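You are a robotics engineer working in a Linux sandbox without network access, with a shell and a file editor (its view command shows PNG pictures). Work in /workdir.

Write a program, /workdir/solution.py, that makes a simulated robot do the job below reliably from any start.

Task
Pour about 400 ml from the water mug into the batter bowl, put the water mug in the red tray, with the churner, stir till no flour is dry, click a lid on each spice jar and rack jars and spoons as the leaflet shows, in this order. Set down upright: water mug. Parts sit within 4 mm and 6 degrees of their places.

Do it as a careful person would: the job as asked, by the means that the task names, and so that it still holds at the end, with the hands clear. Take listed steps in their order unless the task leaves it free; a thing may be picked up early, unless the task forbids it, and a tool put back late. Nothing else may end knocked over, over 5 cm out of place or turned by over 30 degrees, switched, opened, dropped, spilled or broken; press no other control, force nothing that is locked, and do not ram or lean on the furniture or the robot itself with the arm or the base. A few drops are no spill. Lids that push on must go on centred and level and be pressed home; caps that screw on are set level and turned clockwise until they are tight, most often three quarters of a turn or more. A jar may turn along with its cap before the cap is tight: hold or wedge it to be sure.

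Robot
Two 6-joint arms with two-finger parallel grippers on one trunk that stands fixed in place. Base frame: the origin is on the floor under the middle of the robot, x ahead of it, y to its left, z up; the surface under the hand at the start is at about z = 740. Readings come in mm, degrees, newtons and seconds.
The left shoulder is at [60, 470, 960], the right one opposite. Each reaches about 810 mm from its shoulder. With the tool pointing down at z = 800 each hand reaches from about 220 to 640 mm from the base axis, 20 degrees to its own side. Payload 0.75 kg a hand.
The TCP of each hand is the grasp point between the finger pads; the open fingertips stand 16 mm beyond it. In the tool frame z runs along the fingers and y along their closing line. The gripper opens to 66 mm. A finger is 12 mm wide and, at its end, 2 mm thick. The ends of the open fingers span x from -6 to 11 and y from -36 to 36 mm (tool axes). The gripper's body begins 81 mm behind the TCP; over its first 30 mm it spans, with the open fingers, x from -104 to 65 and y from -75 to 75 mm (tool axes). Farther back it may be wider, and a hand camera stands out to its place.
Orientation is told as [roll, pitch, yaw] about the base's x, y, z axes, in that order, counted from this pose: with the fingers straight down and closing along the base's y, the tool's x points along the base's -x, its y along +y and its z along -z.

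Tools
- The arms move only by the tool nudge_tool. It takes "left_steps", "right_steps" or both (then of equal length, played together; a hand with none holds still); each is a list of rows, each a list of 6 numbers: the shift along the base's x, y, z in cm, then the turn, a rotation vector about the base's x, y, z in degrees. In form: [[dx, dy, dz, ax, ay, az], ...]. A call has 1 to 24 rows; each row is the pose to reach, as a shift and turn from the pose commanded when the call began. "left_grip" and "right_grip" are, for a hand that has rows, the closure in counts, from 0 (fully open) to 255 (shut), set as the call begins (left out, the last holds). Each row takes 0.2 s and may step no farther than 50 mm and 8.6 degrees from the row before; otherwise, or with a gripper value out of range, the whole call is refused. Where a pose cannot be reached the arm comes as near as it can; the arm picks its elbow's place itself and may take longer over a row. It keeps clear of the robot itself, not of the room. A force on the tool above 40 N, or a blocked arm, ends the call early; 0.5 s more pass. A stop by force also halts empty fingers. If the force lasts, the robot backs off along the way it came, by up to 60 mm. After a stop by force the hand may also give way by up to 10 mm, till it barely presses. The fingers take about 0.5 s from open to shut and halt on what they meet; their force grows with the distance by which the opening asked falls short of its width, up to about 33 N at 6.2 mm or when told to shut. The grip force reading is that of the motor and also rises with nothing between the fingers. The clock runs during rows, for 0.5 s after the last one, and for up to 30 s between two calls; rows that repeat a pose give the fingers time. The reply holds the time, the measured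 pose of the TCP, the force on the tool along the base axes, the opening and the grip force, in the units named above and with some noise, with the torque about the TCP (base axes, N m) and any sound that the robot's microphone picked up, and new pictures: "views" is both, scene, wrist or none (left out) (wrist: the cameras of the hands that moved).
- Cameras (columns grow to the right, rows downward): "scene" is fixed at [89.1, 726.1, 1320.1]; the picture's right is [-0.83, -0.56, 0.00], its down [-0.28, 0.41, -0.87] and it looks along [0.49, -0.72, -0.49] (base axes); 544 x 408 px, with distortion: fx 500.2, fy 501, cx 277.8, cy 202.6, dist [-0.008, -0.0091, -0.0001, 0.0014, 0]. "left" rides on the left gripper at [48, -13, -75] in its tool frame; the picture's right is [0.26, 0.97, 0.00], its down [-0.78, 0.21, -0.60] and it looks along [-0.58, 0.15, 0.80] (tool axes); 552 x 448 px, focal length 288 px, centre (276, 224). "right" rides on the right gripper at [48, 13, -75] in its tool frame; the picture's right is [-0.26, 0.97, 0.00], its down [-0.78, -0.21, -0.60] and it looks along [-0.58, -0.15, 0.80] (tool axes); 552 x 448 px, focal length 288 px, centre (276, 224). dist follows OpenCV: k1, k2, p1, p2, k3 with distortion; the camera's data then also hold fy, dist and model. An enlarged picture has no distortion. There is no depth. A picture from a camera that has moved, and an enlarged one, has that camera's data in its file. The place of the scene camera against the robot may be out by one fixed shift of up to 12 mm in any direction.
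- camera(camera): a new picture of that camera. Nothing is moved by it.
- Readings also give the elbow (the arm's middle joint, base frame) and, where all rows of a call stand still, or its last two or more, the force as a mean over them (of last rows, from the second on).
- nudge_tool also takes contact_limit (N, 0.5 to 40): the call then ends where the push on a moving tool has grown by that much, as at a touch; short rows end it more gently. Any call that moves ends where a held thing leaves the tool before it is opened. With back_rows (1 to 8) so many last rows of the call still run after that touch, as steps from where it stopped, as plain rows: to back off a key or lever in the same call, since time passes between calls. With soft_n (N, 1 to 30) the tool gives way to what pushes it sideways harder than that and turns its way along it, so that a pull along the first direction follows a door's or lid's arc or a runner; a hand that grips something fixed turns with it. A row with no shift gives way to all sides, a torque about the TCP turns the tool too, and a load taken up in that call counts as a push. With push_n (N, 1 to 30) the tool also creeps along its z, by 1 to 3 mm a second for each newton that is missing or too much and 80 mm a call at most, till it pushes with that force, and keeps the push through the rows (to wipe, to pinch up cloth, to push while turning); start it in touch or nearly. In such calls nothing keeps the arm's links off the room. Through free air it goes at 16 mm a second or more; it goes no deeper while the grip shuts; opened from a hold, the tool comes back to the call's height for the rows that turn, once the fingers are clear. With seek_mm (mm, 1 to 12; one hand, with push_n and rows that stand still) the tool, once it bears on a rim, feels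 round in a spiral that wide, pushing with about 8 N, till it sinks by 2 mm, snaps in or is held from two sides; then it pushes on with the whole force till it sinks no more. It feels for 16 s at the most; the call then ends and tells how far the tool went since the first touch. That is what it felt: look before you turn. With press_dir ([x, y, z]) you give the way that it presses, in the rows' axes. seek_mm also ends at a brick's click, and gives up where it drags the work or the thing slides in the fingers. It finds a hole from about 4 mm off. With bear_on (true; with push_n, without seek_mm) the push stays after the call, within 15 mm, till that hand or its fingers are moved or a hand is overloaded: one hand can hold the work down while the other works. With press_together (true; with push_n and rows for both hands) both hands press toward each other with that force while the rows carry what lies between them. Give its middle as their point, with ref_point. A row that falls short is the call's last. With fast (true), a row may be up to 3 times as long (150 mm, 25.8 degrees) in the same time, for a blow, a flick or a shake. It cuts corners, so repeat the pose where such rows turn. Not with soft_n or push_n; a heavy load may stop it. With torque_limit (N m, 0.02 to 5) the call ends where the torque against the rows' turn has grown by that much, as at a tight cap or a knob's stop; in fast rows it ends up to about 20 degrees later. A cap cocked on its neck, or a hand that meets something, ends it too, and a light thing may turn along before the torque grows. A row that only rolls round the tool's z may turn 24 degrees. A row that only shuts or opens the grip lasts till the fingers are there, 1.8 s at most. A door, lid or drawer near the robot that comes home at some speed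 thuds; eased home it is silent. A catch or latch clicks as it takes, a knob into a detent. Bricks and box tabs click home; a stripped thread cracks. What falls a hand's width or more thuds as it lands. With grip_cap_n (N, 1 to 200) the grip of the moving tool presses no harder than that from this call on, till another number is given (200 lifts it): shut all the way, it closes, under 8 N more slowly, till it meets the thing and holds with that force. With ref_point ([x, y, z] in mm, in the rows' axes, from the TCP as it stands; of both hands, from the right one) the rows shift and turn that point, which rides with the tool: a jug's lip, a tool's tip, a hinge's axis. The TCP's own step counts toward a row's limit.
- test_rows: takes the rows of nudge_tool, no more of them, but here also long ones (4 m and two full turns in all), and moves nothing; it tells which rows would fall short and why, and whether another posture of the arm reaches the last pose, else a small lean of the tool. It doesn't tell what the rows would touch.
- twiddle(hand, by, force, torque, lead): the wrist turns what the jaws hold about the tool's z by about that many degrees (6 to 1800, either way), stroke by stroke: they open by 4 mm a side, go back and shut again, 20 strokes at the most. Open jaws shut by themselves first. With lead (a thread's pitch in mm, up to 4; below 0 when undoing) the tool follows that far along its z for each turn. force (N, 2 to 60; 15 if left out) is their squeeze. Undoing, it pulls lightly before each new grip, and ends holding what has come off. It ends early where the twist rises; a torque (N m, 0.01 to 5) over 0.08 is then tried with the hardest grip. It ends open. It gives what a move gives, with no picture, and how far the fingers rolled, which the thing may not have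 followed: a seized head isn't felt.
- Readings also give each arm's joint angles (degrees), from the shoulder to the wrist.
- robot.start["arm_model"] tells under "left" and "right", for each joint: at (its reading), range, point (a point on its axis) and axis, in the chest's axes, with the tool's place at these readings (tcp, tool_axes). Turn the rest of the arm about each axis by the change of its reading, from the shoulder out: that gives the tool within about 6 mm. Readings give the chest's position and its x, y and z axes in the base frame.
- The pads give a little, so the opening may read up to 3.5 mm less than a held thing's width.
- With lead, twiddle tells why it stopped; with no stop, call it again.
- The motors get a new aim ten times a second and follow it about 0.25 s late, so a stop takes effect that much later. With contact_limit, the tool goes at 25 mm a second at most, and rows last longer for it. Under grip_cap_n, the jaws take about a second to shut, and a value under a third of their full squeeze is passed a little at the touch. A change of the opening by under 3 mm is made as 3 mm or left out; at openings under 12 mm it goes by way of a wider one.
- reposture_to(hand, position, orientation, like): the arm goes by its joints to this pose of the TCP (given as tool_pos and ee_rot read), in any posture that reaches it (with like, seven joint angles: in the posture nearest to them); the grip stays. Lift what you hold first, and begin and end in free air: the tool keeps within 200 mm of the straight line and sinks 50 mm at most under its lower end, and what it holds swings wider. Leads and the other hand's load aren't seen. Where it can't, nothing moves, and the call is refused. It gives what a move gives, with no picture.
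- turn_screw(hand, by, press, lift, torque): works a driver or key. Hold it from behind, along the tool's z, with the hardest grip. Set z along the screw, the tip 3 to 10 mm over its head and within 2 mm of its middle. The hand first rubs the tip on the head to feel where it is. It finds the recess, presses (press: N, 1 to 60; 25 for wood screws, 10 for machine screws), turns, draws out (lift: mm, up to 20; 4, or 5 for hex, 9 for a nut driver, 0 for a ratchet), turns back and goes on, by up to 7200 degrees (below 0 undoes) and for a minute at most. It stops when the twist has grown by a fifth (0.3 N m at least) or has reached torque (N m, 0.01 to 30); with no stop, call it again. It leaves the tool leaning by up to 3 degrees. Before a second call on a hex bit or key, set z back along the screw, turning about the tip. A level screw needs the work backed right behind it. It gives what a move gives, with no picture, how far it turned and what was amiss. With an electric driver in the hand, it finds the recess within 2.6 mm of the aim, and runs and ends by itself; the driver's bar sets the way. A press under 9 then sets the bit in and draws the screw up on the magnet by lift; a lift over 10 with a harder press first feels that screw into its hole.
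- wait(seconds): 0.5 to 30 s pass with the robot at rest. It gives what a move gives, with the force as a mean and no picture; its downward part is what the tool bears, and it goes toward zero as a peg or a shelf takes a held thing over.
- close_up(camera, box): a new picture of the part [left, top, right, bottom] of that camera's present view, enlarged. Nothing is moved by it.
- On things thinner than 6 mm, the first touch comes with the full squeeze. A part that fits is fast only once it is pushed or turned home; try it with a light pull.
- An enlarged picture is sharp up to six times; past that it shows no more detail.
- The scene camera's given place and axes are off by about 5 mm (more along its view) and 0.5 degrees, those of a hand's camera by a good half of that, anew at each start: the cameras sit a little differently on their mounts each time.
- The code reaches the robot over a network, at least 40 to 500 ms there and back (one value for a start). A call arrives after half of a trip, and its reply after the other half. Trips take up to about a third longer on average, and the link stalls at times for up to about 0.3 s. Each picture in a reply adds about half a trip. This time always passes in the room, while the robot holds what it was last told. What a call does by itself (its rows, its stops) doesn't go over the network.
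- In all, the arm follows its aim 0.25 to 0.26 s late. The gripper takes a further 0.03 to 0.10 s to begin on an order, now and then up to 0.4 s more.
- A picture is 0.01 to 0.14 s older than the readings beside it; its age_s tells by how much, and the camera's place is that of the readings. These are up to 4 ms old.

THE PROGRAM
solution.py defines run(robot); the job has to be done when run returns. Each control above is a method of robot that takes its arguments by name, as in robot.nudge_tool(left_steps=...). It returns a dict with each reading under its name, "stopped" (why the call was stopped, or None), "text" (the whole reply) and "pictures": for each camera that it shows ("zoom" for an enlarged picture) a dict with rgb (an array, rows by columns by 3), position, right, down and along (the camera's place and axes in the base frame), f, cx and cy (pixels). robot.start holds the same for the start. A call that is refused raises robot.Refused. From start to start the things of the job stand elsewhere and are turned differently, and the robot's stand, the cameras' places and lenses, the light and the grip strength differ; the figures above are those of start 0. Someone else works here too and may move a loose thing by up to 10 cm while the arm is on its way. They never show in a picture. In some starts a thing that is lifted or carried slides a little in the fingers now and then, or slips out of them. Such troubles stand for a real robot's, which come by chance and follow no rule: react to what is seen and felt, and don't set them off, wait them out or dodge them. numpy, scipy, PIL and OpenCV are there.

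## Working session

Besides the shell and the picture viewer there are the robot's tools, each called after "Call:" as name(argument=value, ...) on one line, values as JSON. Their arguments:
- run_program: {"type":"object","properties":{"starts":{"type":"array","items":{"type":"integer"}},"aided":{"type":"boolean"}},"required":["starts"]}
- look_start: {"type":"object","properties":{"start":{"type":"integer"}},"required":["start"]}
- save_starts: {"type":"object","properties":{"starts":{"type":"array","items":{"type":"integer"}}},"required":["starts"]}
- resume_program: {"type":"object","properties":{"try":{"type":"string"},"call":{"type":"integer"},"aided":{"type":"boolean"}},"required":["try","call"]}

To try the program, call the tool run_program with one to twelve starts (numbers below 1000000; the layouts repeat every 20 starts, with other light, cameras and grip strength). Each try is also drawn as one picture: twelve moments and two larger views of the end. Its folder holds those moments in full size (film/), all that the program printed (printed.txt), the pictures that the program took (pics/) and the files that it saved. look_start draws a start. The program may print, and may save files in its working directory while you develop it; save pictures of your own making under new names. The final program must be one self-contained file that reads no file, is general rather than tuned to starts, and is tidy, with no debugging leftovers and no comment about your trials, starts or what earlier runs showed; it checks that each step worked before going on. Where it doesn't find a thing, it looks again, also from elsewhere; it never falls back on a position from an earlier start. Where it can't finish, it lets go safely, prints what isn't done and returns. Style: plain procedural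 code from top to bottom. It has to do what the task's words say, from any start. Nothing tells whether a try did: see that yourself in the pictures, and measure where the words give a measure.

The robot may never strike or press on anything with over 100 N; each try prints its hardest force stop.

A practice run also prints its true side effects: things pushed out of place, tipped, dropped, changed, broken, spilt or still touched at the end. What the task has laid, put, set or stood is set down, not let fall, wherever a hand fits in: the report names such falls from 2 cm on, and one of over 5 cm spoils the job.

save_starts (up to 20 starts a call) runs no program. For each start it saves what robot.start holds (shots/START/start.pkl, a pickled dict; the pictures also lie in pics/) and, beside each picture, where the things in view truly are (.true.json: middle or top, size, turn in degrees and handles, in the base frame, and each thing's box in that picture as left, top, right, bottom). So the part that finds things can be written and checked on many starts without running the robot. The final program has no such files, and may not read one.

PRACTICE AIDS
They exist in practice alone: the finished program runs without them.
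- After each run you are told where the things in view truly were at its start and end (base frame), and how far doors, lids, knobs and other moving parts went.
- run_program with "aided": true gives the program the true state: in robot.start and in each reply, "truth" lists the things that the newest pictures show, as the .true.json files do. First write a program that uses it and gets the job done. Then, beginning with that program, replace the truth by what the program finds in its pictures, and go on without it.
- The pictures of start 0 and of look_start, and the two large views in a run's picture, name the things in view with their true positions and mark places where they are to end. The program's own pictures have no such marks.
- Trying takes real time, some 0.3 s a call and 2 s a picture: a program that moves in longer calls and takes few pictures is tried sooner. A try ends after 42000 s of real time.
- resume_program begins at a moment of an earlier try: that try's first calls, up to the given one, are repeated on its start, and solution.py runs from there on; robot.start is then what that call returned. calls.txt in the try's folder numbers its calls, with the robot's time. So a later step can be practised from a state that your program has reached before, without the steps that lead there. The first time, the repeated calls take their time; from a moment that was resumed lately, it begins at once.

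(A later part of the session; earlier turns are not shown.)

```bash
cd /workdir; cat parts/g_batter.py parts/h_spices.py parts/i_run.py
```

```text
# ---------------------------------------------------------------- the batter

POUR, POUR_SHORT = 400.0, 35.0  # ml: what is asked, and how much less will still do
MUG_DEPTHS = np.arange(2.5, MUG_HEIGHT)
MUG_BORE = np.maximum(36.6 + 0.0165 * MUG_DEPTHS, 41.5 - 0.36 * (MUG_HEIGHT - MUG_DEPTHS))
FLOW_HEAD = 3.0  # how far the water stands over the lip when it has all but stopped running
PINCH_GIVE = 3.5  # how much farther the mug tips than the fingers
STIR_RADIUS, STIR_STEP, STIR_ROUNDS = 56.0, 26.0, 5
BATTER_LEVEL, BATTER_RADIUS = 42.0, 68.0


def water_up_to(level):
    return np.pi * np.sum(MUG_BORE ** 2 * np.clip(level - MUG_DEPTHS + 0.5, 0, 1)) / 1000


def water_kept(tilt):
    """How much stays in the mug at a tilt."""
    c, s = np.cos(np.radians(tilt)), np.sin(np.radians(tilt))
    surface = np.max(MUG_DEPTHS * c - MUG_BORE * s) + FLOW_HEAD
    half_angle = np.arccos(np.clip((MUG_DEPTHS * c - surface) / s / MUG_BORE, -1, 1))
    return np.sum(MUG_BORE ** 2 * (half_angle - np.sin(2 * half_angle) / 2)) / 1000


def tilt_keeping(water):
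    tilts = np.arange(88, 4.9, -0.5)
    return np.interp(water, [water_kept(tilt) for tilt in tilts], tilts, left=96)


def water_line(view, mug):
    """The height of the sharpest edge on the mug's far inner wall, and how sharp it is."""
    levels = np.arange(4, 120, 0.5)
    outs = np.array([direction(heading(mug.origin - view.place) + angle) for angle in range(-70, 71, 4)])
    wall = mug.origin + np.interp(levels, MUG_DEPTHS, MUG_BORE)[:, None, None] * outs + levels[:, None, None] * UP
    pixels = project(view, wall)
    inward = unit(pixels - project(view, wall + UP))
    logs = np.log(view.rgb + 4)
    steps = [sample(logs, pixels + k * inward) for k in (-6, -2, 2, 6)]
    edge = steps[2] - steps[1] - (steps[1] - steps[0] + steps[3] - steps[2]) / 2
    sharpness = length(np.mean(np.clip(edge, -0.15, 0.15) * shows(view, wall)[..., None], axis=1))
    return levels[sharpness.argmax()], sharpness.max()


def water_in_mug():
    """Measure the water in the standing mug, from more sides till two looks agree."""
    mug, levels = the('mug'), []
    hand = nearer_hand(mug.origin)
    set_gap(hand, FULL_GAP)
    for swerve, tilt in ((0, 5), (30, 6), (-30, 6), (0, 14), (20, 20), (-20, 20), (0, 28)):
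        q = eye_pose(hand, mug.origin + 120 * UP, 175, azimuth_to(hand, mug.origin) + swerve, tilt)
        if strain(q) == np.inf or path_clearance(hand, [q]) < 15:
            continue
        travel(hand, q)
        view = take_view(hand)
        if not measure(view, mug):
            if levels:
                continue
            lose(mug)
        level, _ = water_line(enlarge(view, mug.origin + 100 * UP, 55), mug)
        agreeing = [other for other in levels if abs(other - level) < 4]
        if agreeing:
            return water_up_to(np.mean(agreeing + [level]))
        levels.append(level)
    raise Trouble('the water in the mug could not be measured')


def pour_pose(stance, tilt):
    """The mug's pose while pouring. Its foot stays over the bowl as long as water could run down its wall."""
    outward = azimuth_to(stance.hand, the('bowl').origin)
    middle, way = the('bowl').origin - stance.nearer * direction(outward), outward - 85 * stance.hold.side
    ahead = np.interp(tilt, [0, 25, 35, 45, 55, 65, 80], [-50, 0, 12, 17, 5, -20, -30])
    angle = np.radians(max(tilt, 1))
    height = max(92 + min((ahead + 98) / np.tan(angle), MUG_HEIGHT * np.cos(angle)), 118)
    height += np.interp(tilt, [0, 25, 60, 80], [30, 11, 5, 0])
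    frame = rot_z(way) @ rot_y(tilt)
    return at(middle + ahead * direction(way), height) - frame @ [MUG_RIM, 0, MUG_HEIGHT], frame @ stance.hold.lip.T


def pour_strain(stance, last_tilt):
    """How awkward the pour is with this hold."""
    hand, hold = stance.hand, stance.hold
    poses = [pour_pose(stance, tilt) for tilt in np.linspace(0, last_tilt, 14)]
    path = np.array(joint_path(hand, [(origin + axes @ hold.point, axes @ hold.axes) for origin, axes in poses], np.zeros(6)))
    if not all(map(within_limits, path)) or abs(np.diff(path, axis=0)).max() > 30 or abs(path[:, 3]).max() > 130:
        return np.inf
    points = np.concatenate(arm_points(hand, path, 5) + tuple(origin + bulk_points(the('mug')) @ axes.T for origin, axes in poses))
    if clearance(points, known_things(the('mug'), the('bowl'))) < 10:
        return np.inf
    return max(0, 45 - path[:, 2].min()) / 7 + max(0, 20 - abs(path[:, 4]).min()) / 5


def tip_mug(stance, water, rest):
    """Bring the mug over the bowl, tip it till only the rest of its water is left, and right it again."""
    hand = stance.hand
    first = max(tilt_keeping(water) - 12, 2)
    last = tilt_keeping(rest) - PINCH_GIVE

    def path(tilts):
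        return joint_path(hand, [carry_pose(hand, *pour_pose(stance, tilt)) for tilt in tilts], state.arms[hand].q)

    # This far out the shoulder can hold the full mug but not lift it, so it only sinks.
    start = np.array(path(np.arange(0, first, 2)))
    start[:, 1] = np.minimum.accumulate(start[::-1, 1])[::-1]
    travel(hand, start[0])
    check_load(hand)
    state.pours += 1
    follow(hand, start)
    for tilts in (np.arange(first, last, 1.6), [last] * 5, [last] * 4, np.linspace(last, 0, 24)[1:]):
        follow(hand, path(tilts))
    check_load(hand)


def mug_stance():
    """The hold that serves best to take the mug and to pour. `nearer` is off the bowl's middle."""
    mug, choices = the('mug'), []
    for pick in stances_at(mug, site_of(mug), HOLDS['mug']):
        swerve = abs(wrap(forward(work_pose(pick)[1]) - azimuth_to(pick.hand, mug.origin)))
        if swerve < 30:
            cost = pick.cost + pick.hold.cost + swerve / 10
            for nearer in (0, 12, 24):
                stance = Record(**vars(pick), nearer=nearer)
                choices.append((cost + nearer / 14 + pour_strain(stance, 88), stance))
    cost, stance = min(choices, key=lambda choice: choice[0], default=(np.inf, None))
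    if cost == np.inf:
        raise Trouble('no hold of the mug reaches over the bowl')
    return stance


def pour():
    """Pour what is still missing, set the mug down and measure what is left in it."""
    mug, bowl = the('mug'), the('bowl')
    need(mug, bowl)
    water = water_in_mug()
    state.water = state.water or water
    while state.water - water < POUR - POUR_SHORT and water > 10:
        if state.pours > 1:
            raise Trouble('only %d ml have been poured' % (state.water - water))
        stance = mug_stance()
        pick_up(mug, stance)
        check_load(stance.hand)
        watch(OTHER[stance.hand], bowl)
        tip_mug(stance, water, state.water - POUR)
        put_aside(stance.hand)
        water = water_in_mug()


def in_tray():
    return abs(to_local(the('tray'), the('mug').origin)[:2]).max() < 10


def look_at_tray():
    tray = the('tray')
    hand = nearer_hand(tray.origin)
    inspect(hand, tray, at(tray.origin, 90), tool_axes(azimuth_to(hand, tray.origin), 30))


def mug_to_tray():
    mug, tray = the('mug'), the('tray')
    need(mug, tray)
    if not in_tray():
        look_at_tray()
        put = fetch(mug, make_site(tray.origin + TRAY_FLOOR * UP, None, tray))
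        set_down(put)
        inspect(put.hand, mug, *work_pose(put))
        look_at_tray()
    if not in_tray():
        raise Trouble('the mug is off the middle of the tray')


def stir_poses(hand, places):
    """Tool poses that put the upright churner's tip at these places, which count from the middle of the bowl's foot."""
    bowl = the('bowl').origin
    fingers = rot_y(90) @ state.arms[hand].grasp.axes[2]
    axes = rot_z(azimuth_to(hand, bowl) - heading(fingers)) @ rot_y(90)
    return [carry_pose(hand, bowl + place - axes @ [114, 0, SHAFT_HEIGHT], axes) for place in places]


def dipped(place):
    """The churner's tip in the batter, as near to a place as the wall allows."""
    radius = min(length(place[:2]), STIR_RADIUS)
    return radius * direction(heading(place)) + np.interp(radius, [45, 56], [28, 33]) * UP


def spiral():
    """Places from the middle of the bowl out to its wall and back."""
    places, turns = [60 * UP], 0
    while turns < 11:
        radius = np.interp(turns, [0, 4.5, 7, 11], [10, STIR_RADIUS, STIR_RADIUS, 10])
        places.append(dipped(radius * direction(360 * turns)))
        turns += min(1 / 8, STIR_STEP / (2 * np.pi * radius))
    return places


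def dabs(lumps):
    """Places that push each lump under and stir round it."""
    places = []
    for lump in lumps:
        above = dipped(lump) + 28 * UP
        places += [above, above, dipped(lump)] + [dipped(lump + 11 * direction(angle)) for angle in range(0, 480, 60)] + [above]
    return places


def look_into_bowl(hand):
    """A view of the batter from as steeply above as a hand gets, high over the hand that stirs."""
    target, poses = at(the('bowl').origin, BATTER_LEVEL), []
    for distance, slant, roll in product((440, 500, 560), range(22, 56, 2), (0, 160, -160)):
        q = eye_pose(hand, target, distance, azimuth_to(hand, target), slant + (18 if roll else -18), roll)
        poses.append((slant / 5 + distance / 150 + strain(q), q))
    set_gap(hand, FULL_GAP)
    travel(hand, min(poses, key=lambda pose: pose[0])[1])
    return take_view(hand)


def dry_lumps(view):
    """The white patches on the batter as they are now: area and place in the bowl, the largest first."""
    bowl = the('bowl').origin
    view = enlarge(view, at(bowl, BATTER_LEVEL), 85)
    spots = np.stack(np.meshgrid(*[np.arange(-BATTER_RADIUS, BATTER_RADIUS)] * 2, [BATTER_LEVEL]), -1)[:, :, 0]
    rays = view.place - bowl - spots
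    at_rim = spots + rays * (BOWL_HEIGHT - BATTER_LEVEL) / rays[..., 2:]
    inside = (length(spots[..., :2]) < BATTER_RADIUS) & (length(at_rim[..., :2]) < BOWL_RIM - 8) & shows(view, bowl + spots)
    colours = sample(view.colour, project(view, bowl + spots))
    white = inside & (colours[..., 0] > 0.12) & (colours[..., 1] > -0.13) & (colours[..., 2] > 0.1)
    count, patches = cv2.connectedComponents(cv2.morphologyEx(white.astype(np.uint8), cv2.MORPH_OPEN, np.ones((3, 3))))
    lumps = [(np.sum(patches == number), spots[patches == number].mean(0)) for number in range(1, count)]
    return sorted(lumps, key=lambda lump: -lump[0])


def take_churner():
    churner, bowl = the('churner'), the('bowl')
    need(churner)
    picks = stances_at(churner, site_of(churner), HOLDS['churner'])
    picks = [pick for pick in picks if apart(SHOULDER[pick.hand], bowl.origin) < 745]
    if not picks:
        raise Trouble('no hand reaches both the churner and the bowl')
    pick_up(churner, picks[0])
    check_load(picks[0].hand)
    return picks[0].hand


def stir():
    """Stir the whole bowl, then the lumps that the other hand's camera still sees."""
    bowl = the('bowl')
    need(bowl)
    hand = next((hand for hand in SIDE if carries(hand, 'churner')), None) or take_churner()
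    inspect(hand, bowl, at(bowl.origin, 60), tool_axes(azimuth_to(hand, bowl.origin), 42))
    travel(hand, joints_for(hand, *stir_poses(hand, [110 * UP])[0]))
    check_load(hand)
    view = look_into_bowl(OTHER[hand])
    aside = 35 * direction(azimuth_to(view.hand, bowl.origin))
    places = spiral()
    for _ in range(STIR_ROUNDS):
        places += [places[-1] * [1, 1, 0] + 60 * UP, aside + 75 * UP] + [aside + 90 * UP] * 3
        follow(hand, joint_path(hand, stir_poses(hand, places), state.arms[hand].q), in_touch=True)
        check_load(hand)
        lumps = dry_lumps(view)
        if not lumps:
            return
        places = spiral() if sum(area for area, _ in lumps) > 1500 else dabs([place for _, place in lumps[:4]])
    state.undone.append('wet the last lumps of flour')


def put_churner_back():
    for hand in SIDE:
        if carries(hand, 'churner'):
            put_aside(hand)


# ------------------------------------------------------------ getting ready
# The jars, lids, spoons and rack are first brought to where the right hand can work them in one move each.

HANDY_REACH = (240.0, 595.0)
RACK_REACH = 730.0  # the farthest from the shoulder that a jar can be put in a hole with ease
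RACK_SHIFT, RACK_TURN = 40.0, 14.0  # the most that the rack may be drawn out of its place
RACK_GYRATION = 110.0
HOOK_PLAY = 15.0  # how far the fingertips move in a hole before they bear on its edge
SPOON_HEEL = np.array([-12.0, 0, 0])  # a spoon turns about this point when its handle is pushed


def rack_site(place, yaw=None):
    rack = the('rack')
    return make_site(to_world(rack, np.r_[place, RACK_FLOOR]), yaw, rack)


def foreseen(racked, function, thing, *more):
    """What a function gives for a thing, once all jars have their lids and so many of them stand in the rack."""
    now = state.things
    state.things = [posed(other, other.origin, other.axes) for other in now if other.kind != 'lid']
    for number, name in enumerate(SPICES):
        the(name).kind = 'capped'
        if number < racked:
            the(name).origin = rack_site(HOLES[name]).origin
    result = function(the(thing.name), *more)
    state.things = now
    return result


def easy_to_rack(jar, origin):
    jar.origin = origin
    pick = direct_move(jar, 'right', rack_site(HOLES[jar.name]), 2 * EASY_COST)[1]
    return bool(pick) and pick.cost < 2.5


def handy(thing, origin):
    """Whether a place suits the right hand for what is still to be done with a thing."""
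    return HANDY_REACH[0] < apart(origin, SHOULDER['right']) < HANDY_REACH[1] \
        and (thing.name not in SPICES or foreseen(SPICES.index(thing.name), easy_to_rack, thing, origin))


def move_away(thing, reserved=()):
    """Put a thing on a free site, a handy one if there is any."""
    if thing.kind == 'spoon':
        turn_within_reach(thing)
    sites = free_sites(thing, ['right'], reserved, 24)
    sites = [site for site in sites if handy(thing, site.origin)] or sites
    if not sites:
        raise Trouble('there is no free site for the %s' % thing.name)
    direct = (site for site in sites for hand in SIDE if direct_move(thing, hand, site, EASY_COST)[1])
    put = fetch(thing, next(direct, sites[0]))
    set_down(put)
    inspect(put.hand, thing, *work_pose(put))


def bring_near(thing):
    need(thing)
    if not handy(thing, thing.origin):
        move_away(thing)


def push_path(thing, line):
    """The joint path that takes the tips of the shut fingers down to a line in a thing's frame, along it and up again.

    None if there is no room for one.
    """
    hand, tips = nearer_hand(thing.origin), to_world(thing, line)
    tips = [tips[0] + height * UP for height in (50, 30, 12)] + list(tips) + [tips[-1] + height * UP for height in (20, 50)]
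    for swerve, tilt in product((0, 15, -15, 30, -30), range(10, 56, 4)):
        axes = tool_axes(azimuth_to(hand, tips[0]) + swerve, tilt)
        path = [joints_for(hand, tip - 16 * axes[:, 2], axes) for tip in tips]
        if max(map(strain, path)) < 2.5 and clearance(np.concatenate(arm_points(hand, path, 0)), known_things(thing)) > 5:
            return path


def make_room(thing, line, zone, margin):
    """Move away what is within a margin of a zone's points, or keeps the hand from pushing a thing along a line."""
    end = to_world(thing, line[-1])
    wrist = end - 80 * direction(azimuth_to(nearer_hand(thing.origin), end))
    for other in sorted(known_things(), key=lambda other: apart(other.origin, wrist)):
        if other.kind in ROUND + ('spoon',) and other.kind != thing.kind and not other.support:
            if side_distance(other, zone).min() < margin or (apart(other.origin, wrist) < 150 and not push_path(thing, line)):
                move_away(other, np.r_[zone, [wrist]])


def push(thing, line):
    """Look at a thing, push it along a line in its frame, and find it again."""
    hand, path = nearer_hand(thing.origin), push_path(thing, line)
    if not path:
        raise Trouble('there is no room to push the %s' % thing.name)
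    set_gap(hand, FULL_GAP)
    inspect(hand, thing, *tool_pose(hand, path[len(path) // 2]))
    path = push_path(thing, line) or path
    set_gap(hand, 0)
    pause(hand, 2)
    travel(hand, path[0])
    finish(hand)
    thing.status = 'lost'
    follow(hand, path[1:4])
    settle(hand, *tool_pose(hand, path[3]), 2.5, 2.0)
    follow(hand, path[4:], in_touch=True)
    find_lost()
    need(thing)


def pick_cost(spoon, angle):
    """How hard a spoon is to take after a turn about its heel. A handle toward the arm is best."""
    heel = to_world(spoon, SPOON_HEEL)
    site = make_site(heel + rot_z(angle) @ (spoon.origin - heel), yaw_of(spoon) + angle) if angle else site_of(spoon)
    costs = [stance.cost + stance.hold.cost for stance in stances_at(spoon, site, HOLDS['spoon'])]
    return min(costs + [20]) + abs(wrap(site.yaw - 180 - azimuth_to(nearer_hand(heel), heel))) / 90


def sweep(angle):
    """The line on which a fingertip turns a spoon about its heel by this angle."""
    return [SPOON_HEEL + 52 * direction(a) + 15 * UP for a in np.linspace(-45 * np.sign(angle), angle - 21 * np.sign(angle), 12)]


def haul(spoon):
    """The line on which a fingertip in the bowl of a spoon draws it toward the nearer arm."""
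    way = direction(azimuth_to(nearer_hand(spoon.origin), spoon.origin) + 180) @ spoon.axes
    return [(-32, 0, 12 if distance < 0 else 8) + distance * way for distance in range(-4, 110, 8)]


def best_push(spoon):
    """The line of the sweep or haul that makes a spoon much easier to take, if there is one."""
    costs = {angle: pick_cost(spoon, angle) + 3 for size, sense in product((35, 60, 85, 115, 150), (1, -1))
             for angle in [size * sense] if push_path(spoon, sweep(angle))}
    costs[0] = min(pick_cost(spoon, 0), 20)
    angle = min(costs, key=costs.get)
    far = apart(spoon.origin, SHOULDER[nearer_hand(spoon.origin)]) > 580
    if far and costs[angle] > 12 and push_path(spoon, haul(spoon)):
        return haul(spoon)
    return sweep(angle) if angle else None


def turn_within_reach(spoon):
    need(spoon)
    for _ in range(0 if spoon.support else 4):
        line = foreseen(len(SPICES), best_push, spoon)
        if not line:
            return
        make_room(spoon, line, to_world(spoon, line + [SPOON_HEEL]), 45)
        push(spoon, line)


def farthest_hole(rack):
    return max((to_world(rack, np.r_[hole, 0]) for hole in HOLES.values()), key=lambda hole: apart(hole, SHOULDER['right']))


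def overreach(rack):
    return max(0, apart(farthest_hole(rack), SHOULDER['right']) - RACK_REACH)


def drawn(rack, hole, pull):
    """The rack as it comes to lie when a hole is drawn along. It turns the more, the farther that is from its middle."""
    lever = rack.axes @ np.r_[hole, 0]
    spin = rot_z(np.degrees(np.cross(lever, pull)[2] / (RACK_GYRATION ** 2 + lever @ lever)))
    return posed(rack, rack.origin + lever + pull - spin @ lever, spin @ rack.axes)


def best_pull(rack, least_gain):
    """The front hole and the pull on it that bring all holes within reach, or as near to that as the rack may be moved."""
    toward = direction(azimuth_to('right', farthest_hole(rack)) + 180)
    fixed = [thing for thing in known_things(rack) if thing.kind in ('bowl', 'tray', 'churner')]
    best = (overreach(rack) - least_gain, None, None)
    for name, distance in product(SPICES[3:], range(6, 60, 2)) if best[0] > 0 else ():
        goal = drawn(rack, HOLES[name], distance * toward)
        turned = abs(wrap(yaw_of(goal) - yaw_of(rack.home)))
        cost = overreach(goal) + turned / 5 + distance / 20
        if cost < best[0] and apart(goal.origin, rack.home.origin) < RACK_SHIFT and turned < RACK_TURN \
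                and clearance(to_world(goal, bulk_points(rack)), fixed) > 0:
            best = (cost, HOLES[name], distance * toward)
    return best[1:]


def draw_rack_near(least_gain):
    """If a hole is too far off, hook the fingertips into the front row and draw the rack a little toward the right arm."""
    rack = the('rack')
    need(rack)
    hole, pull = best_pull(rack, least_gain)
    if hole is not None:
        way = unit(pull) @ rack.axes
        line = [np.r_[hole, RACK_FLOOR + 5 - 2 * t] + (t * (length(pull) + HOOK_PLAY) - 8) * way for t in np.linspace(0, 1, 12)]
        make_room(rack, line, to_world(drawn(rack, hole, pull), bulk_points(rack)), 14)
        push(rack, line)


# ---------------------------------------------------------------- the spices

LID_SEAT = CAPPED_HEIGHT - LID_HEIGHT
LID_MOUTH = LID_SEAT + 10.5  # the height at which a lid that is off its jar's middle lands on the rim
HELD_PRESS, TIP_PRESSES = 25.0, (26.0, 33.0)  # N: with the lid in the fingers, and with the fingertips on its top


def press_lid(jar):
    """Press a lid that rests on its jar home with the tips of the shut fingers. True if it snapped."""
    stance = direct_move(jar, nearer_hand(jar.origin), site_of(jar), np.inf)[1]
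    if not stance:
        raise Trouble('no hand reaches the %s jar' % jar.name)
    hand, (point, axes) = stance.hand, work_pose(stance)
    inspect(hand, jar, point, axes)
    tip = np.array([6.0 if axes[2, 2] > -0.999 else 0.0, 0, 16])
    point, snaps = jar.origin + (CAPPED_HEIGHT + 1) * UP - axes @ tip, state.snaps
    set_gap(hand, 0)
    pause(hand, 1)
    travel(hand, joints_for(hand, point + 30 * UP, axes))
    slide(hand, point + 6 * UP, axes, GENTLE)
    settle(hand, point + 6 * UP, axes, 2.0, 3.0, tip)
    for force in TIP_PRESSES:
        if state.snaps == snaps:
            bear_down(hand, point, axes, force)
    slide(hand, point + 30 * UP, axes)
    return state.snaps > snaps


def put_lid_on(jar):
    """Set the nearest lid that can be brought on a jar, and press on it."""
    goal = make_site(jar.origin + LID_SEAT * UP, None, jar)
    lids = sorted((lid for lid in known_things() if lid.kind == 'lid'), key=lambda lid: apart(lid.origin, jar.origin))
    lid = next((lid for lid in lids if plan_route(lid, goal, RESTAGE_COST)[0]), None)
    if not lid:
        raise Trouble('no lid can be brought to the jar')
    put = fetch(lid, goal)
    hand, snaps = put.hand, state.snaps
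    measure_load(inspect(hand, jar, *work_pose(put)), (2, 1, 4, 0, 1, 0))
    for aim in entries(put, at(jar.origin, LID_MOUTH), 1.2):
        bear_down(hand, *carry_pose(hand, at(aim, LID_SEAT + 2), rot_z(put.yaw)), HELD_PRESS)
        if state.snaps > snaps or held_pose(hand)[0][2] < TABLE + LID_SEAT + 7:
            break
    else:
        raise Trouble('the lid does not go on the %s jar' % jar.name)
    jar.origin, jar.kind, jar.snapped = at(held_pose(hand)[0], 0), 'capped', state.snaps > snaps
    let_go(put)
    lid.status = 'used'
    loosen(jar, 3, 5)


def close_jar(jar):
    need(jar)
    if jar.kind == 'jar':
        put_lid_on(jar)
    if not jar.snapped:
        jar.snapped = press_lid(jar)
    if not jar.snapped:
        raise Trouble('the lid of the %s jar has not snapped on' % jar.name)


def rack_jar(jar):
    rack = the('rack')
    need(jar, rack)
    if not jar.snapped:
        raise Trouble('the %s jar is not closed' % jar.name)
    if jar.support is rack and apart(jar.origin, rack_site(HOLES[jar.name]).origin) < 5:
        return
    if jar.name in SPICES[:3]:
        draw_rack_near(20)
    put = fetch(jar, rack_site(HOLES[jar.name]))
    measure_load(inspect(put.hand, rack, *work_pose(put)), (0, 0, 4, 0, 0, 0))
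    put.site = rack_site(HOLES[jar.name])
    for aim in entries(put, at(put.site.origin, RACK_TOP) - 0.5 * direction(put.yaw), 0.8):
        if lower(put, at(aim, RACK_FLOOR), [-1.5]) < 7:
            return let_go(put)
    lose(rack)


def slot_site(slot):
    return rack_site(slot, yaw_of(the('rack')) - 90)


def lies_in(spoon, slot):
    goal = slot_site(slot)
    return spoon.support is the('rack') and apart(spoon.origin, goal.origin) < 2.8 and abs(wrap(yaw_of(spoon) - goal.yaw)) < 4


def rack_spoon(spoon, slot):
    rack = the('rack')
    need(spoon, rack)
    if lies_in(spoon, slot):
        return
    if pick_cost(spoon, 0) > 9:
        turn_within_reach(spoon)
    put = fetch(spoon, slot_site(slot))
    if spoon.support is not rack:
        inspect(put.hand, rack, *work_pose(put))
    put.site = slot_site(slot)
    put.yaw = put.site.yaw
    set_down(put)
    inspect(put.hand, spoon, *work_pose(put))
    if not lies_in(spoon, slot):
        raise Trouble('%s is off the middle of its slot' % spoon.name)

# ------------------------------------------------------------------ the job

def need(*things):
    for thing in things:
        if thing.status != 'known':
            raise Trouble('the %s has not been found' % thing.name)


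def recover():
    """After trouble: back off, find what is lost and empty the hands of all but the churner."""
    for hand, arm in state.arms.items():
        finish(hand)
        if arm.load and not holding(hand):
            arm.load.origin = at(held_pose(hand)[0], 0)
            arm.load.status, arm.load = 'lost', None
        point, axes = tool_pose(hand)
        if point[2] < TABLE + (260 if arm.load else 180):
            if not arm.load and arm.gap < 10:
                release(hand, 25)
            swing(hand, raised(hand, arm.q, point[2] - TABLE + 45), GENTLE)
        if carries(hand, 'mug'):
            put_aside(hand)
    find_lost()
    for hand, arm in state.arms.items():
        if arm.load and not carries(hand, 'churner'):
            put_aside(hand)


def attempt(what, tries, step, *arguments):
    """Work at a step till it holds. True if it does."""
    for _ in range(tries):
        try:
            if state.troubled:
                recover()
                state.troubled = False
            step(*arguments)
            return True
        except Trouble as trouble:
            print('While trying to %s: %s.' % (what, trouble))
            state.troubled = True
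    return False


def do(what, tries, step, *arguments):
    """Attempt a step that the job asks for, and note it if it fails."""
    done = attempt(what, tries, step, *arguments)
    if not done:
        state.undone.append(what)
    return done


def get_ready():
    for lid in things_of('lid'):
        attempt('bring %s near' % lid.name, 3, bring_near, lid)
    for least_gain in (8, 15):
        attempt('draw the rack near', 3, draw_rack_near, least_gain)
    for spoon in things_of('spoon'):
        attempt('bring %s within reach' % spoon.name, 3, turn_within_reach, spoon)
    for name in reversed(SPICES):
        attempt('bring the %s jar near' % name, 3, bring_near, the(name))


def withdraw():
    for hand in SIDE:
        if SIDE[hand] * tool_pose(hand)[0][1] > -380 or tool_pose(hand)[0][2] < TABLE + 200:
            park(hand)
        finish(hand)


def run(robot):
    state.leaflet, state.water, state.pours, state.troubled, state.undone = None, None, 0, False, []
    start_arms(robot)
    list_things()
    if do('find the things', 2, survey):
        do('pour the water', 5, pour)
        if state.pours:
            do('put the mug in the tray', 4, mug_to_tray)
        get_ready()
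        do('stir the batter', 5, stir)
        do('put the churner back', 3, put_churner_back)
        jars = [the(name) for name in SPICES]
        for jar in sorted(jars, key=lambda jar: -jar.origin[1]):
            do('close the %s jar' % jar.name, 5, close_jar, jar)
        for jar in jars:
            do('rack the %s jar' % jar.name, 5, rack_jar, jar)
        for spoon, slot in zip(sorted(things_of('spoon'), key=lambda spoon: spoon.origin[0]), SLOTS):
            do('rack %s' % spoon.name, 10, rack_spoon, spoon, slot)
    do('take the hands away', 3, withdraw)
    print('Not done: %s.' % '; '.join(state.undone) if state.undone else 'All done.')
```

```bash
cd /workdir; sed -n 12,50p parts/f_hands.py; cat parts/dbg.py; cat exp/dry.py; cat tools/mock.py; cat tools/mk.sh; cat dev_switch
```

```text
def make_hold(pad, axes, depth, opening, gaps, cost, **more):
    """The pads meet at `pad`, `depth` beyond the TCP; `gaps` is the range of the opening when they hold.

    The tool may miss its pose by `leeway`, across and in height. The fingers shut with each
    of `squeezes` in turn, which drives the thing along its x by `creep`.
    """
    return Record(**{'point': np.array(pad) - depth * axes[:, 2], 'axes': axes, 'away': -HOVER * axes[:, 2], 'opening': opening,
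                     'gaps': gaps, 'cost': cost, 'leeway': (1.2, 1.5), 'squeezes': (FULL_SQUEEZE,), 'creep': 0, **more})


def round_holds(kind):
    for tilt in (0, 10, 20, 28, 35, 42, 49, 56):
        lowest = 8 * np.cos(np.radians(tilt)) + 6 * np.sin(np.radians(tilt)) + 2.5
        if kind == 'lid':
            yield make_hold(lowest * UP, tool_axes(0, tilt), 8, 57, (44, 50), tilt / 9, leeway=(2.2, 2.0))
        elif kind == 'jar':
            yield make_hold(38 * UP, tool_axes(0, tilt), 6, 53, (37, 44), tilt / 13, leeway=(1.4, 2.5))
        else:
            yield make_hold((CAPPED_HEIGHT - 7) * UP, tool_axes(0, tilt), 6, 56, (44, 50), tilt / 13, leeway=(1.5, 2.5))


def spoon_holds():
    """At the root of the handle, level and gently, or the spoon rolls. It sits best with its handle toward the camera."""
    for (facing, pad, cost), lean in product(((180, (14, 0, 21), 0), (0, (25, 0, 23.5), 6)), (0, 10, 20, 30, 40, -15)):
        yield make_hold(pad, tool_axes(facing, lean), 6, 32, (1.5, 26), cost + (lean / 16) ** 2, squeezes=(7, 14), creep=-1.5)


def churner_holds():
    """Near the end of the shaft. As that is round, the fingers may lean away from a neighbour."""
    for tilt, aside in product((0, -12, 12, 24), (0, 8, -8, 15, -15)):
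        yield make_hold((-66, 0, SHAFT_HEIGHT), turn([aside, 0, 0]) @ tool_axes(180, tilt), 4 + abs(aside) / 4.3, 28, (11, 18),
                        (abs(tilt) + abs(aside)) / 8)


def mug_holds():
    """One finger inside the rim and one outside, opposite the lip that pours and well aside of the handle."""
    for side, tilt, aside in product((1, -1), (14, 20, 26, 31, 36, 42, 50), (*range(-115, -24, 10), *range(25, 116, 10))):


# ---- development harness
import pickle, time, traceback, os, sys
np.set_printoptions(precision=1, suppress=True, linewidth=200)
LOG = []; T0 = time.time()
DBG = open('dbg.txt', 'w', buffering=1) if os.getcwd().startswith('/workdir/runs') else sys.stdout
def D(*a): print('[%d]' % getattr(getattr(state, 'robot', None), 'n', 0), *['%.1f' % x if isinstance(x, (float, np.floating)) else x for x in a], file=DBG)
class Proxy:
    def __init__(s, r, n=0): s._r = r; s.start = r.start; s.Refused = r.Refused; s.n = n; s.truth = []; s.last = None; s.t = 0
    def __getattr__(s, name):
        f = getattr(s._r, name)
        def g(**k):
            if s.n > 1700: raise RuntimeError('call cap')
            if time.time() - T0 > 4.5 * 3600: raise RuntimeError('wall cap')
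            try: r = f(**k)
            except s.Refused as e: s.n += 1; D('REFUSED', name, str(e)[:200]); LOG.append((name, k, None)); raise
            s.n += 1; d = dict(r, wall=time.time() - T0); s.t = r.get('t', s.t)
            if 'left_tool_pos' in r: s.last = r
            if r.get('truth') and d.get('pictures'): s.truth = r['truth']
            if d.get('pictures'):
                d['pictures'] = {c: dict(p, rgb=cv2.imencode('.png', np.ascontiguousarray(p['rgb']))[1]) for c, p in d['pictures'].items()}
            extra = [l for l in r['text'].split('\n') if not l.startswith(('t:', 'left_', 'right_', 'chest', 'picture', 'truth', 'left joints', 'right joints', 'stops so far')) and l.strip()]
            if extra and name != 'camera' and name != 'close_up': D('TEXT', ' / '.join(extra)[:300])
            LOG.append((name, k, d)); return r
        return g
def dump(): pickle.dump((dict(state.robot.start), LOG), open('log.pkl', 'wb'))
def checkpoint(tag):
    d = {k: v for k, v in vars(state).items() if k not in ('robot',)}
    pickle.dump((state.robot.n, d), open('ck_%d.pkl' % state.robot.n, 'wb'))
def restore(robot, path):
    n, d = pickle.load(open('/workdir/runs/' + path + '.pkl', 'rb')); vars(state).update(d); state.robot = Proxy(robot, n)
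def F(h): return np.array(state.robot.last[h + '_wrist_force'])
def S(s): return '%s tilt%d sw%d c%.1f r%d' % (s.hand[0], np.degrees(np.arccos(-s.hold.axes[2, 2])) + .5, wrap(forward(work_pose(s)[1]) - azimuth_to(s.hand, s.site.origin)), s.cost, apart(s.site.origin, SHOULDER[s.hand]))
def TR(thing):
    w = {'capped': thing.name, 'jar': thing.name}.get(thing.kind, thing.kind); T = [t for t in state.robot.truth if w in t['name'] and 'centre' in t]
    if not T: return ''
    t = min(T, key=lambda t: apart(t['centre'], thing.origin)); return 'TRUE %s yaw %s tilt %s z %s' % (t['centre'], t['yaw'], t.get('tilt'), t.get('foot_top_z'))
def hook(name, before=None, after=None):
    f = globals()[name]
    def g(*a, **k):
        pre = before(*a, **k) if before else None
        r = f(*a, **k)
        if after: after(pre, r, *a, **k)
        return r
    globals()[name] = g
def rel(s, o): p, a = held_pose(s.hand); return np.r_[(p - o) @ rot_z(s.yaw), np.degrees(a[:2, 2] @ rot_z(s.yaw)[:2, :2])]
_sight = sight
def sight(view, thing, spread, reaches=(8, 4, 2.5), *a):
    fit = _sight(view, thing, spread, reaches, *a)
    if reaches[0] > 8: D('  sight', thing.name, fit and 'match %.2f shown %.2f' % (fit.match, fit.shown), fit and to_local(thing, fit.origin), fit and turn_vector(thing.axes.T @ fit.axes), 'd', length(view.place - thing.origin))
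    return fit
hook('match_rim', None, lambda p, r, v, o, *a: D('  rim', r[0], r[1] - o))
hook('water_line', None, lambda p, r, v, m: D('  level', r[0], '%.3f' % r[1], water_up_to(r[0])))
hook('grip', lambda t, s: D('GRIP', t.name, S(s)), lambda p, r, t, s: D('  gap', state.arms[s.hand].gap, 'off', state.arms[s.hand].grasp.origin + s.hold.axes.T @ s.hold.point, F(s.hand)))
hook('hover', lambda s, o, h: D('PUT', state.arms[s.hand].load.name, S(s)))
hook('lower', lambda s, o, a, b: rel(s, o), lambda p, r, s, o, a, b: D('  lower', a, b, p, '->', rel(s, o), F(s.hand)))
hook('bear_down', None, lambda p, r, h, f, rest: D('  bear', f, tool_pose(h)[0][2] - TABLE, F(h), state.arms[h].gap))
hook('dry_flour', None, lambda p, r, h: D('  dry %.4f' % r))
hook('find_in', None, lambda p, r, v: D('FIND', len(v), [(t.name, t.status) for t in state.things if t.status in ('lost', 'missing')]))
hook('inspect', None, lambda p, r, h, t, *a: D('  seen', t.name, t.origin[:2], yaw_of(t), TR(t)))
hook('survey', None, lambda p, r: D('SURVEY', [(t.name, t.status) for t in state.things if t.status != 'known'], [a.errors[:6] for a in state.arms.values()]))
hook('attempt', lambda w, *a: (checkpoint(w), D('=====', w, 'sim', state.robot.t, 'cpu', time.process_time(), 'wall', (time.time() - T0) / 60)))
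hook('push', lambda t, l: (t.origin.copy(), yaw_of(t), D('PUSH', t.name, len(l), l[0], l[-1], TR(t))), lambda p, r, t, l: D('  pushed', t.name, p[0][:2], p[1], '->', t.origin[:2], yaw_of(t), TR(t)))
hook('probe', None, lambda p, r, s, m: D('  probe', r, rel(s, m), F(s.hand)))
hook('tip_mug', lambda s, w, rest: D('TIP', w, rest, tilt_keeping(rest), 'nearer', s.nearer, 'side', s.hold.side, 'sim', state.robot.t), lambda p, r, s, w, rest: D('  tipped sim', state.robot.t, 'wall', (time.time() - T0) / 60, state.arms[s.hand].gap))
hook('water_in_mug', None, lambda p, r: D('WATER', r))
_print = print
def print(*a, **k):
    if 'file' in k: return _print(*a, **k)
    D('!!!', *a)
    if a[0].startswith(('Not', 'All')): _print(*a)
_run = run
def run(robot):
    try: main(robot)
    except Exception: D(traceback.format_exc()[-1200:]); _print('CRASH')
    D('END sim', state.robot.t, 'cpu', time.process_time()); dump()
def main(robot): _run(Proxy(robot))
# dry variant: the mug is only measured, the churner stays above the flour
SWITCH = open('/workdir/dev_switch').read()
def pour():
    D('water', water_in_mug()); s = mug_stance(); D('mug stance', S(s), s.nearer); look_at_tray()
def swirl(hand):
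    follow(hand, joint_path(hand, stir_poses(hand, [(56, a, 110) for a in np.arange(0, 720, 360 / 14)]), state.arms[hand].q), in_touch=True)
_dry = dry_flour
def dry_flour(hand): _dry(hand); return 0
# ideal-arm mock with stubbed vision: catches errors, counts rows/calls/cpu per phase.  mock.py [-v] layouts...
exec(open('/workdir/tools/full.py').read())
import collections, cProfile, pstats
V='-v' in sys.argv; PROF='-p' in sys.argv; args=[int(a) for a in sys.argv[1:] if a[0]!='-']
class Mock:
    class Refused(Exception): pass
    def __init__(s): s.pose={h:a.aim for h,a in state.arms.items()}; s.gap={h:66. for h in SIDE}; s.t=0; s.calls=0; s.rows=0; s.minroom=99; s.q={h:a.q for h,a in state.arms.items()}; s.snap=False
    def reply(s):
        r=dict(text='heard: snap' if s.snap else '',stopped=None,pictures=dict(left=None,right=None)); s.snap=False
        for h,a in state.arms.items():
            q=nominal_joints(h,*s.pose[h],s.q[h]); q=q+sag(h,q); s.q[h]=q; p,R=nominal_pose(h,q)
            r.update({h+'_joint angles':np.insert(q,2,0),h+'_tool_pos':p,h+'_ee_rot':Rotation.from_matrix(R@POINTING_DOWN).as_euler('xyz',degrees=True),h+'_finger_gap':s.gap[h],h+'_wrist_force':[0,0,0]})
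        return r
    def nudge_tool(s,**k):
        h='left' if 'left_steps' in k else 'right'; rows=np.array(k[h+'_steps']); assert 0<len(rows)<=24; p,R=s.pose[h]; m=3 if k.get('fast') else 1; last=(p,R)
        for row in rows:
            now=(p+10*row[:3],turn(row[3:])@R); assert length(now[0]-last[0])<50*m and length(turn_vector(now[1]@last[1].T))<8.6*m; last=now
        s.pose[h]=last; s.t+=.2*len(rows)+.7; s.calls+=1; s.rows+=len(rows)
        if h+'_grip' in k:
            g=66*(1-k[h+'_grip']/255); s.t+=.25
            s.gap[h]={'lid':47,'capped':47,'jar':41,'spoon':17,'churner':14,'mug':5}[s.want.kind] if g==0 and s.want else g
        if V: _print('   ',h[0],len(rows),'fast' if m>1 else '',k.get(h+'_grip',''),k.get('views',''),(last[0]-[0,0,740]).round())
        return s.reply()
    def reposture_to(s,hand,**k): s.t+=1; return s.reply()
    want=None
JOINT_PLAY=JOINT_PLAY*0.01
def make_view(hand,p): a=state.arms[hand]; return blank_view(hand,a.q,a.lens)
def measure(v,t): return True
def sight(*a): return None
def enlarge(v,*a): return v
def dry_lumps(v): return []
def water_line(v,m): return (10 if state.pours else 103),1
def survey(): pass
_grip=grip
def grip(t,s): state.robot.want=t; o.append('%s:%s'%(t.name[:3]+t.name[-1],S(s).replace(' ','').replace('tilt',''))); _grip(t,s); state.robot.want=None
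def bear_down(h,p,a,f): state.robot.snap=True; step_to(h,p,a); state.robot.t+=.8
_push=push
def push(t,line):
    if t.kind=='rack':
        hole=min(HOLES.values(),key=lambda h:apart(h,line[0])); way=unit((line[-1]-line[0])*[1,1,0]); pull=(apart(line[-1],line[0])-HOOK_PLAY)*way@t.axes.T; g=drawn(t,hole,pull); new=g.origin,g.axes
    elif len(line)!=12:
        way=unit((line[-1]-line[0])*[1,1,0])@t.axes.T; A=rot_z(heading(way)+180-15); new=to_world(t,(-32,0,0))+90*way+A@[32,0,0],A
    else:
        e=heading(line[1]-SPOON_HEEL)-heading(line[0]-SPOON_HEEL); angle=round(e*11-24*np.sign(e)); foot=to_world(t,SPOON_HEEL); new=foot+rot_z(angle)@(t.origin-foot),rot_z(angle)@t.axes
    state.moved=(t,new); o.append('PUSH'+t.name[0]+t.name[-1]); _push(t,line)
def find_lost():
    if state.moved: t,(t.origin,t.axes)=state.moved; t.status='known'; state.moved=None; finish('left'); finish('right')
def start_arms(r): pass
def list_things(): pass
_print=print
def print(*a): o.append('!!'+a[0])
_attempt=attempt
def attempt(w,*a):
    R=state.robot; t,c,n,r=R.t,time.process_time(),R.calls,R.rows
    if V: _print('==',w)
    key=w.split()[0]+('spoon' if w.startswith('rack spoon') else 'churner' if 'churner' in w else '')
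    slow=key in('close','rack','rackspoon','putchurner','take')
    if key=='stir': o.append('\n  ||')
    if PROF and slow: P.enable()
    x=_attempt(w,*a)
    if PROF: P.disable()
    if slow: T[key]+=np.array([R.t-t,R.calls-n,R.rows-r,time.process_time()-c])
    return x
P=cProfile.Profile(); _run=run
for L in args or sorted(RUNS):
    surveyed(RUNS[L]); leaf=state.leaflet; o=[]; T=collections.defaultdict(lambda:np.zeros(4)); state.moved=None
    for a in state.arms.values(): a.way,a.order,a.asked,a.lag,a.borne=[],{},None,np.zeros((2,6)),False
    def survey(): state.leaflet=leaf
    state.robot=Mock(); _run(state.robot)
    s=' '.join(o); pre,post=s.split('||')
    _print(L,pre if '-a' in sys.argv else ' '.join(x if x[0] in'!P' or ':' not in x else x.split(':')[0]+x.split(':')[1][0] for x in pre.split()),'||',post if '-a' in sys.argv else ' '.join(x for x in post.split() if ':r' not in x),'n%d'%post.count(':'),{k:v.round().astype(int).tolist() for k,v in T.items()} if '-t' in sys.argv else '',sum(T.values()).round(),flush=True)
if PROF: pstats.Stats(P).sort_stats('cumulative').print_stats(22)
#!/bin/bash
cd /workdir; cat parts/[a-z]_*.py parts/dbg.py "$@" > solution.py; python -c "import solution"
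dry
```

```bash
cd /workdir; (time python tools/mock.py 0 1 2 3 4 5 6 7 8 9 > /tmp/m1.txt 2>&1) 2>&1 | grep real & (python tools/mock.py 10 11 12 13 14 15 16 17 18 19 > /tmp/m2.txt 2>&1); wait; cat /tmp/m1.txt /tmp/m2.txt | cut -c1-700
```

```text
real	1m46.726s
0 muggl muggl lid4r lid5l lid6r saltr PUSHrk PUSHs1 saltr PUSHs2 || chur:l0sw-51c0.1r517 PUSHs2 !!All done. n15  [224. 123. 619.   3.]
1 muggl muggl cumnr turcr || chur:l15sw-44c0.2r532 !!All done. n15  [212. 117. 585.   2.]
2 muggl muggl lid3r lid5r lid6r PUSHrk corrl cumnr chiir || chur:l8sw-48c0.1r540 !!All done. n15  [219. 119. 610.   3.]
3 muggl muggl lid4l turcr cumnr spo2r PUSHrk PUSHs1 corrl musdr chiir || chur:l0sw-57c0.2r415 !!All done. n15  [214. 119. 587.   3.]
4 muggl muggl PUSHrk PUSHs1 turcr || chur:l0sw-46c0.3r478 !!All done. n15  [215. 119. 591.   2.]
5 muggl muggl turcr PUSHs1 chiir || chur:l0sw-30c0.1r463 !!All done. n15  [212. 119. 576.   3.]
6 muggl muggl saltr PUSHrk corrl chiir turcr || chur:l0sw-47c0.1r490 PUSHs2 PUSHs2 !!All done. n15  [230. 127. 633.   4.]
7 muggl muggl lid6r PUSHs1 || chur:l0sw-39c0.1r466 !!All done. n15  [213. 119. 581.   2.]
8 muggl muggl lid6r PUSHrk musdr chiil || chur:l0sw-44c0.1r455 !!All done. n15  [213. 119. 584.   3.]
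9 muggl muggl chiir PUSHrk PUSHs2 turcr || chur:l0sw-51c0.2r435 !!All done. n15  [214. 119. 585.   3.]
10 muggl muggl lid6r || chur:l0sw-30c0.1r468 !!All done. n15  [216. 117. 605.   2.]
11 muggl muggl lid3r lid4l spo2r musdr PUSHrk PUSHs1 corrr chiil || chur:l0sw-61c0.2r395 !!All done. n15  [210. 119. 568.   2.]
12 muggl muggl lid2l spo1r PUSHrk PUSHs2 cumnr saltr || chur:l0sw-51c0.2r439 !!All done. n15  [213. 119. 584.   3.]
13 muggl muggl PUSHrk PUSHs1 chiir turcr || chur:l0sw-51c0.2r494 !!All done. n15  [217. 119. 602.   3.]
14 muggl muggl PUSHs2 corrr chiir || chur:l0sw-46c0.1r461 !!All done. n15  [215. 119. 593.   3.]
15 muggl muggl lid1l lid5r PUSHrk corrr saltr turcr || chur:l0sw-65c0.2r424 !!All done. n15  [216. 119. 598.   3.]
16 muggl muggl lid6r PUSHs1 turcr || chur:l0sw-28c0.1r493 !!All done. n15  [212. 117. 586.   2.]
17 muggl muggl lid4l cumnr PUSHs1 corrr chiir || chur:l8sw-49c0.1r510 !!All done. n15  [217. 119. 604.   3.]
18 muggl muggl PUSHrk PUSHs2 || chur:l8sw-46c0.1r502 !!All done. n15  [212. 119. 579.   3.]
19 muggl muggl lid6r saltr PUSHrk corrl || chur:l0sw-53c0.2r463 !!All done. n15  [216. 119. 599.   3.]
```

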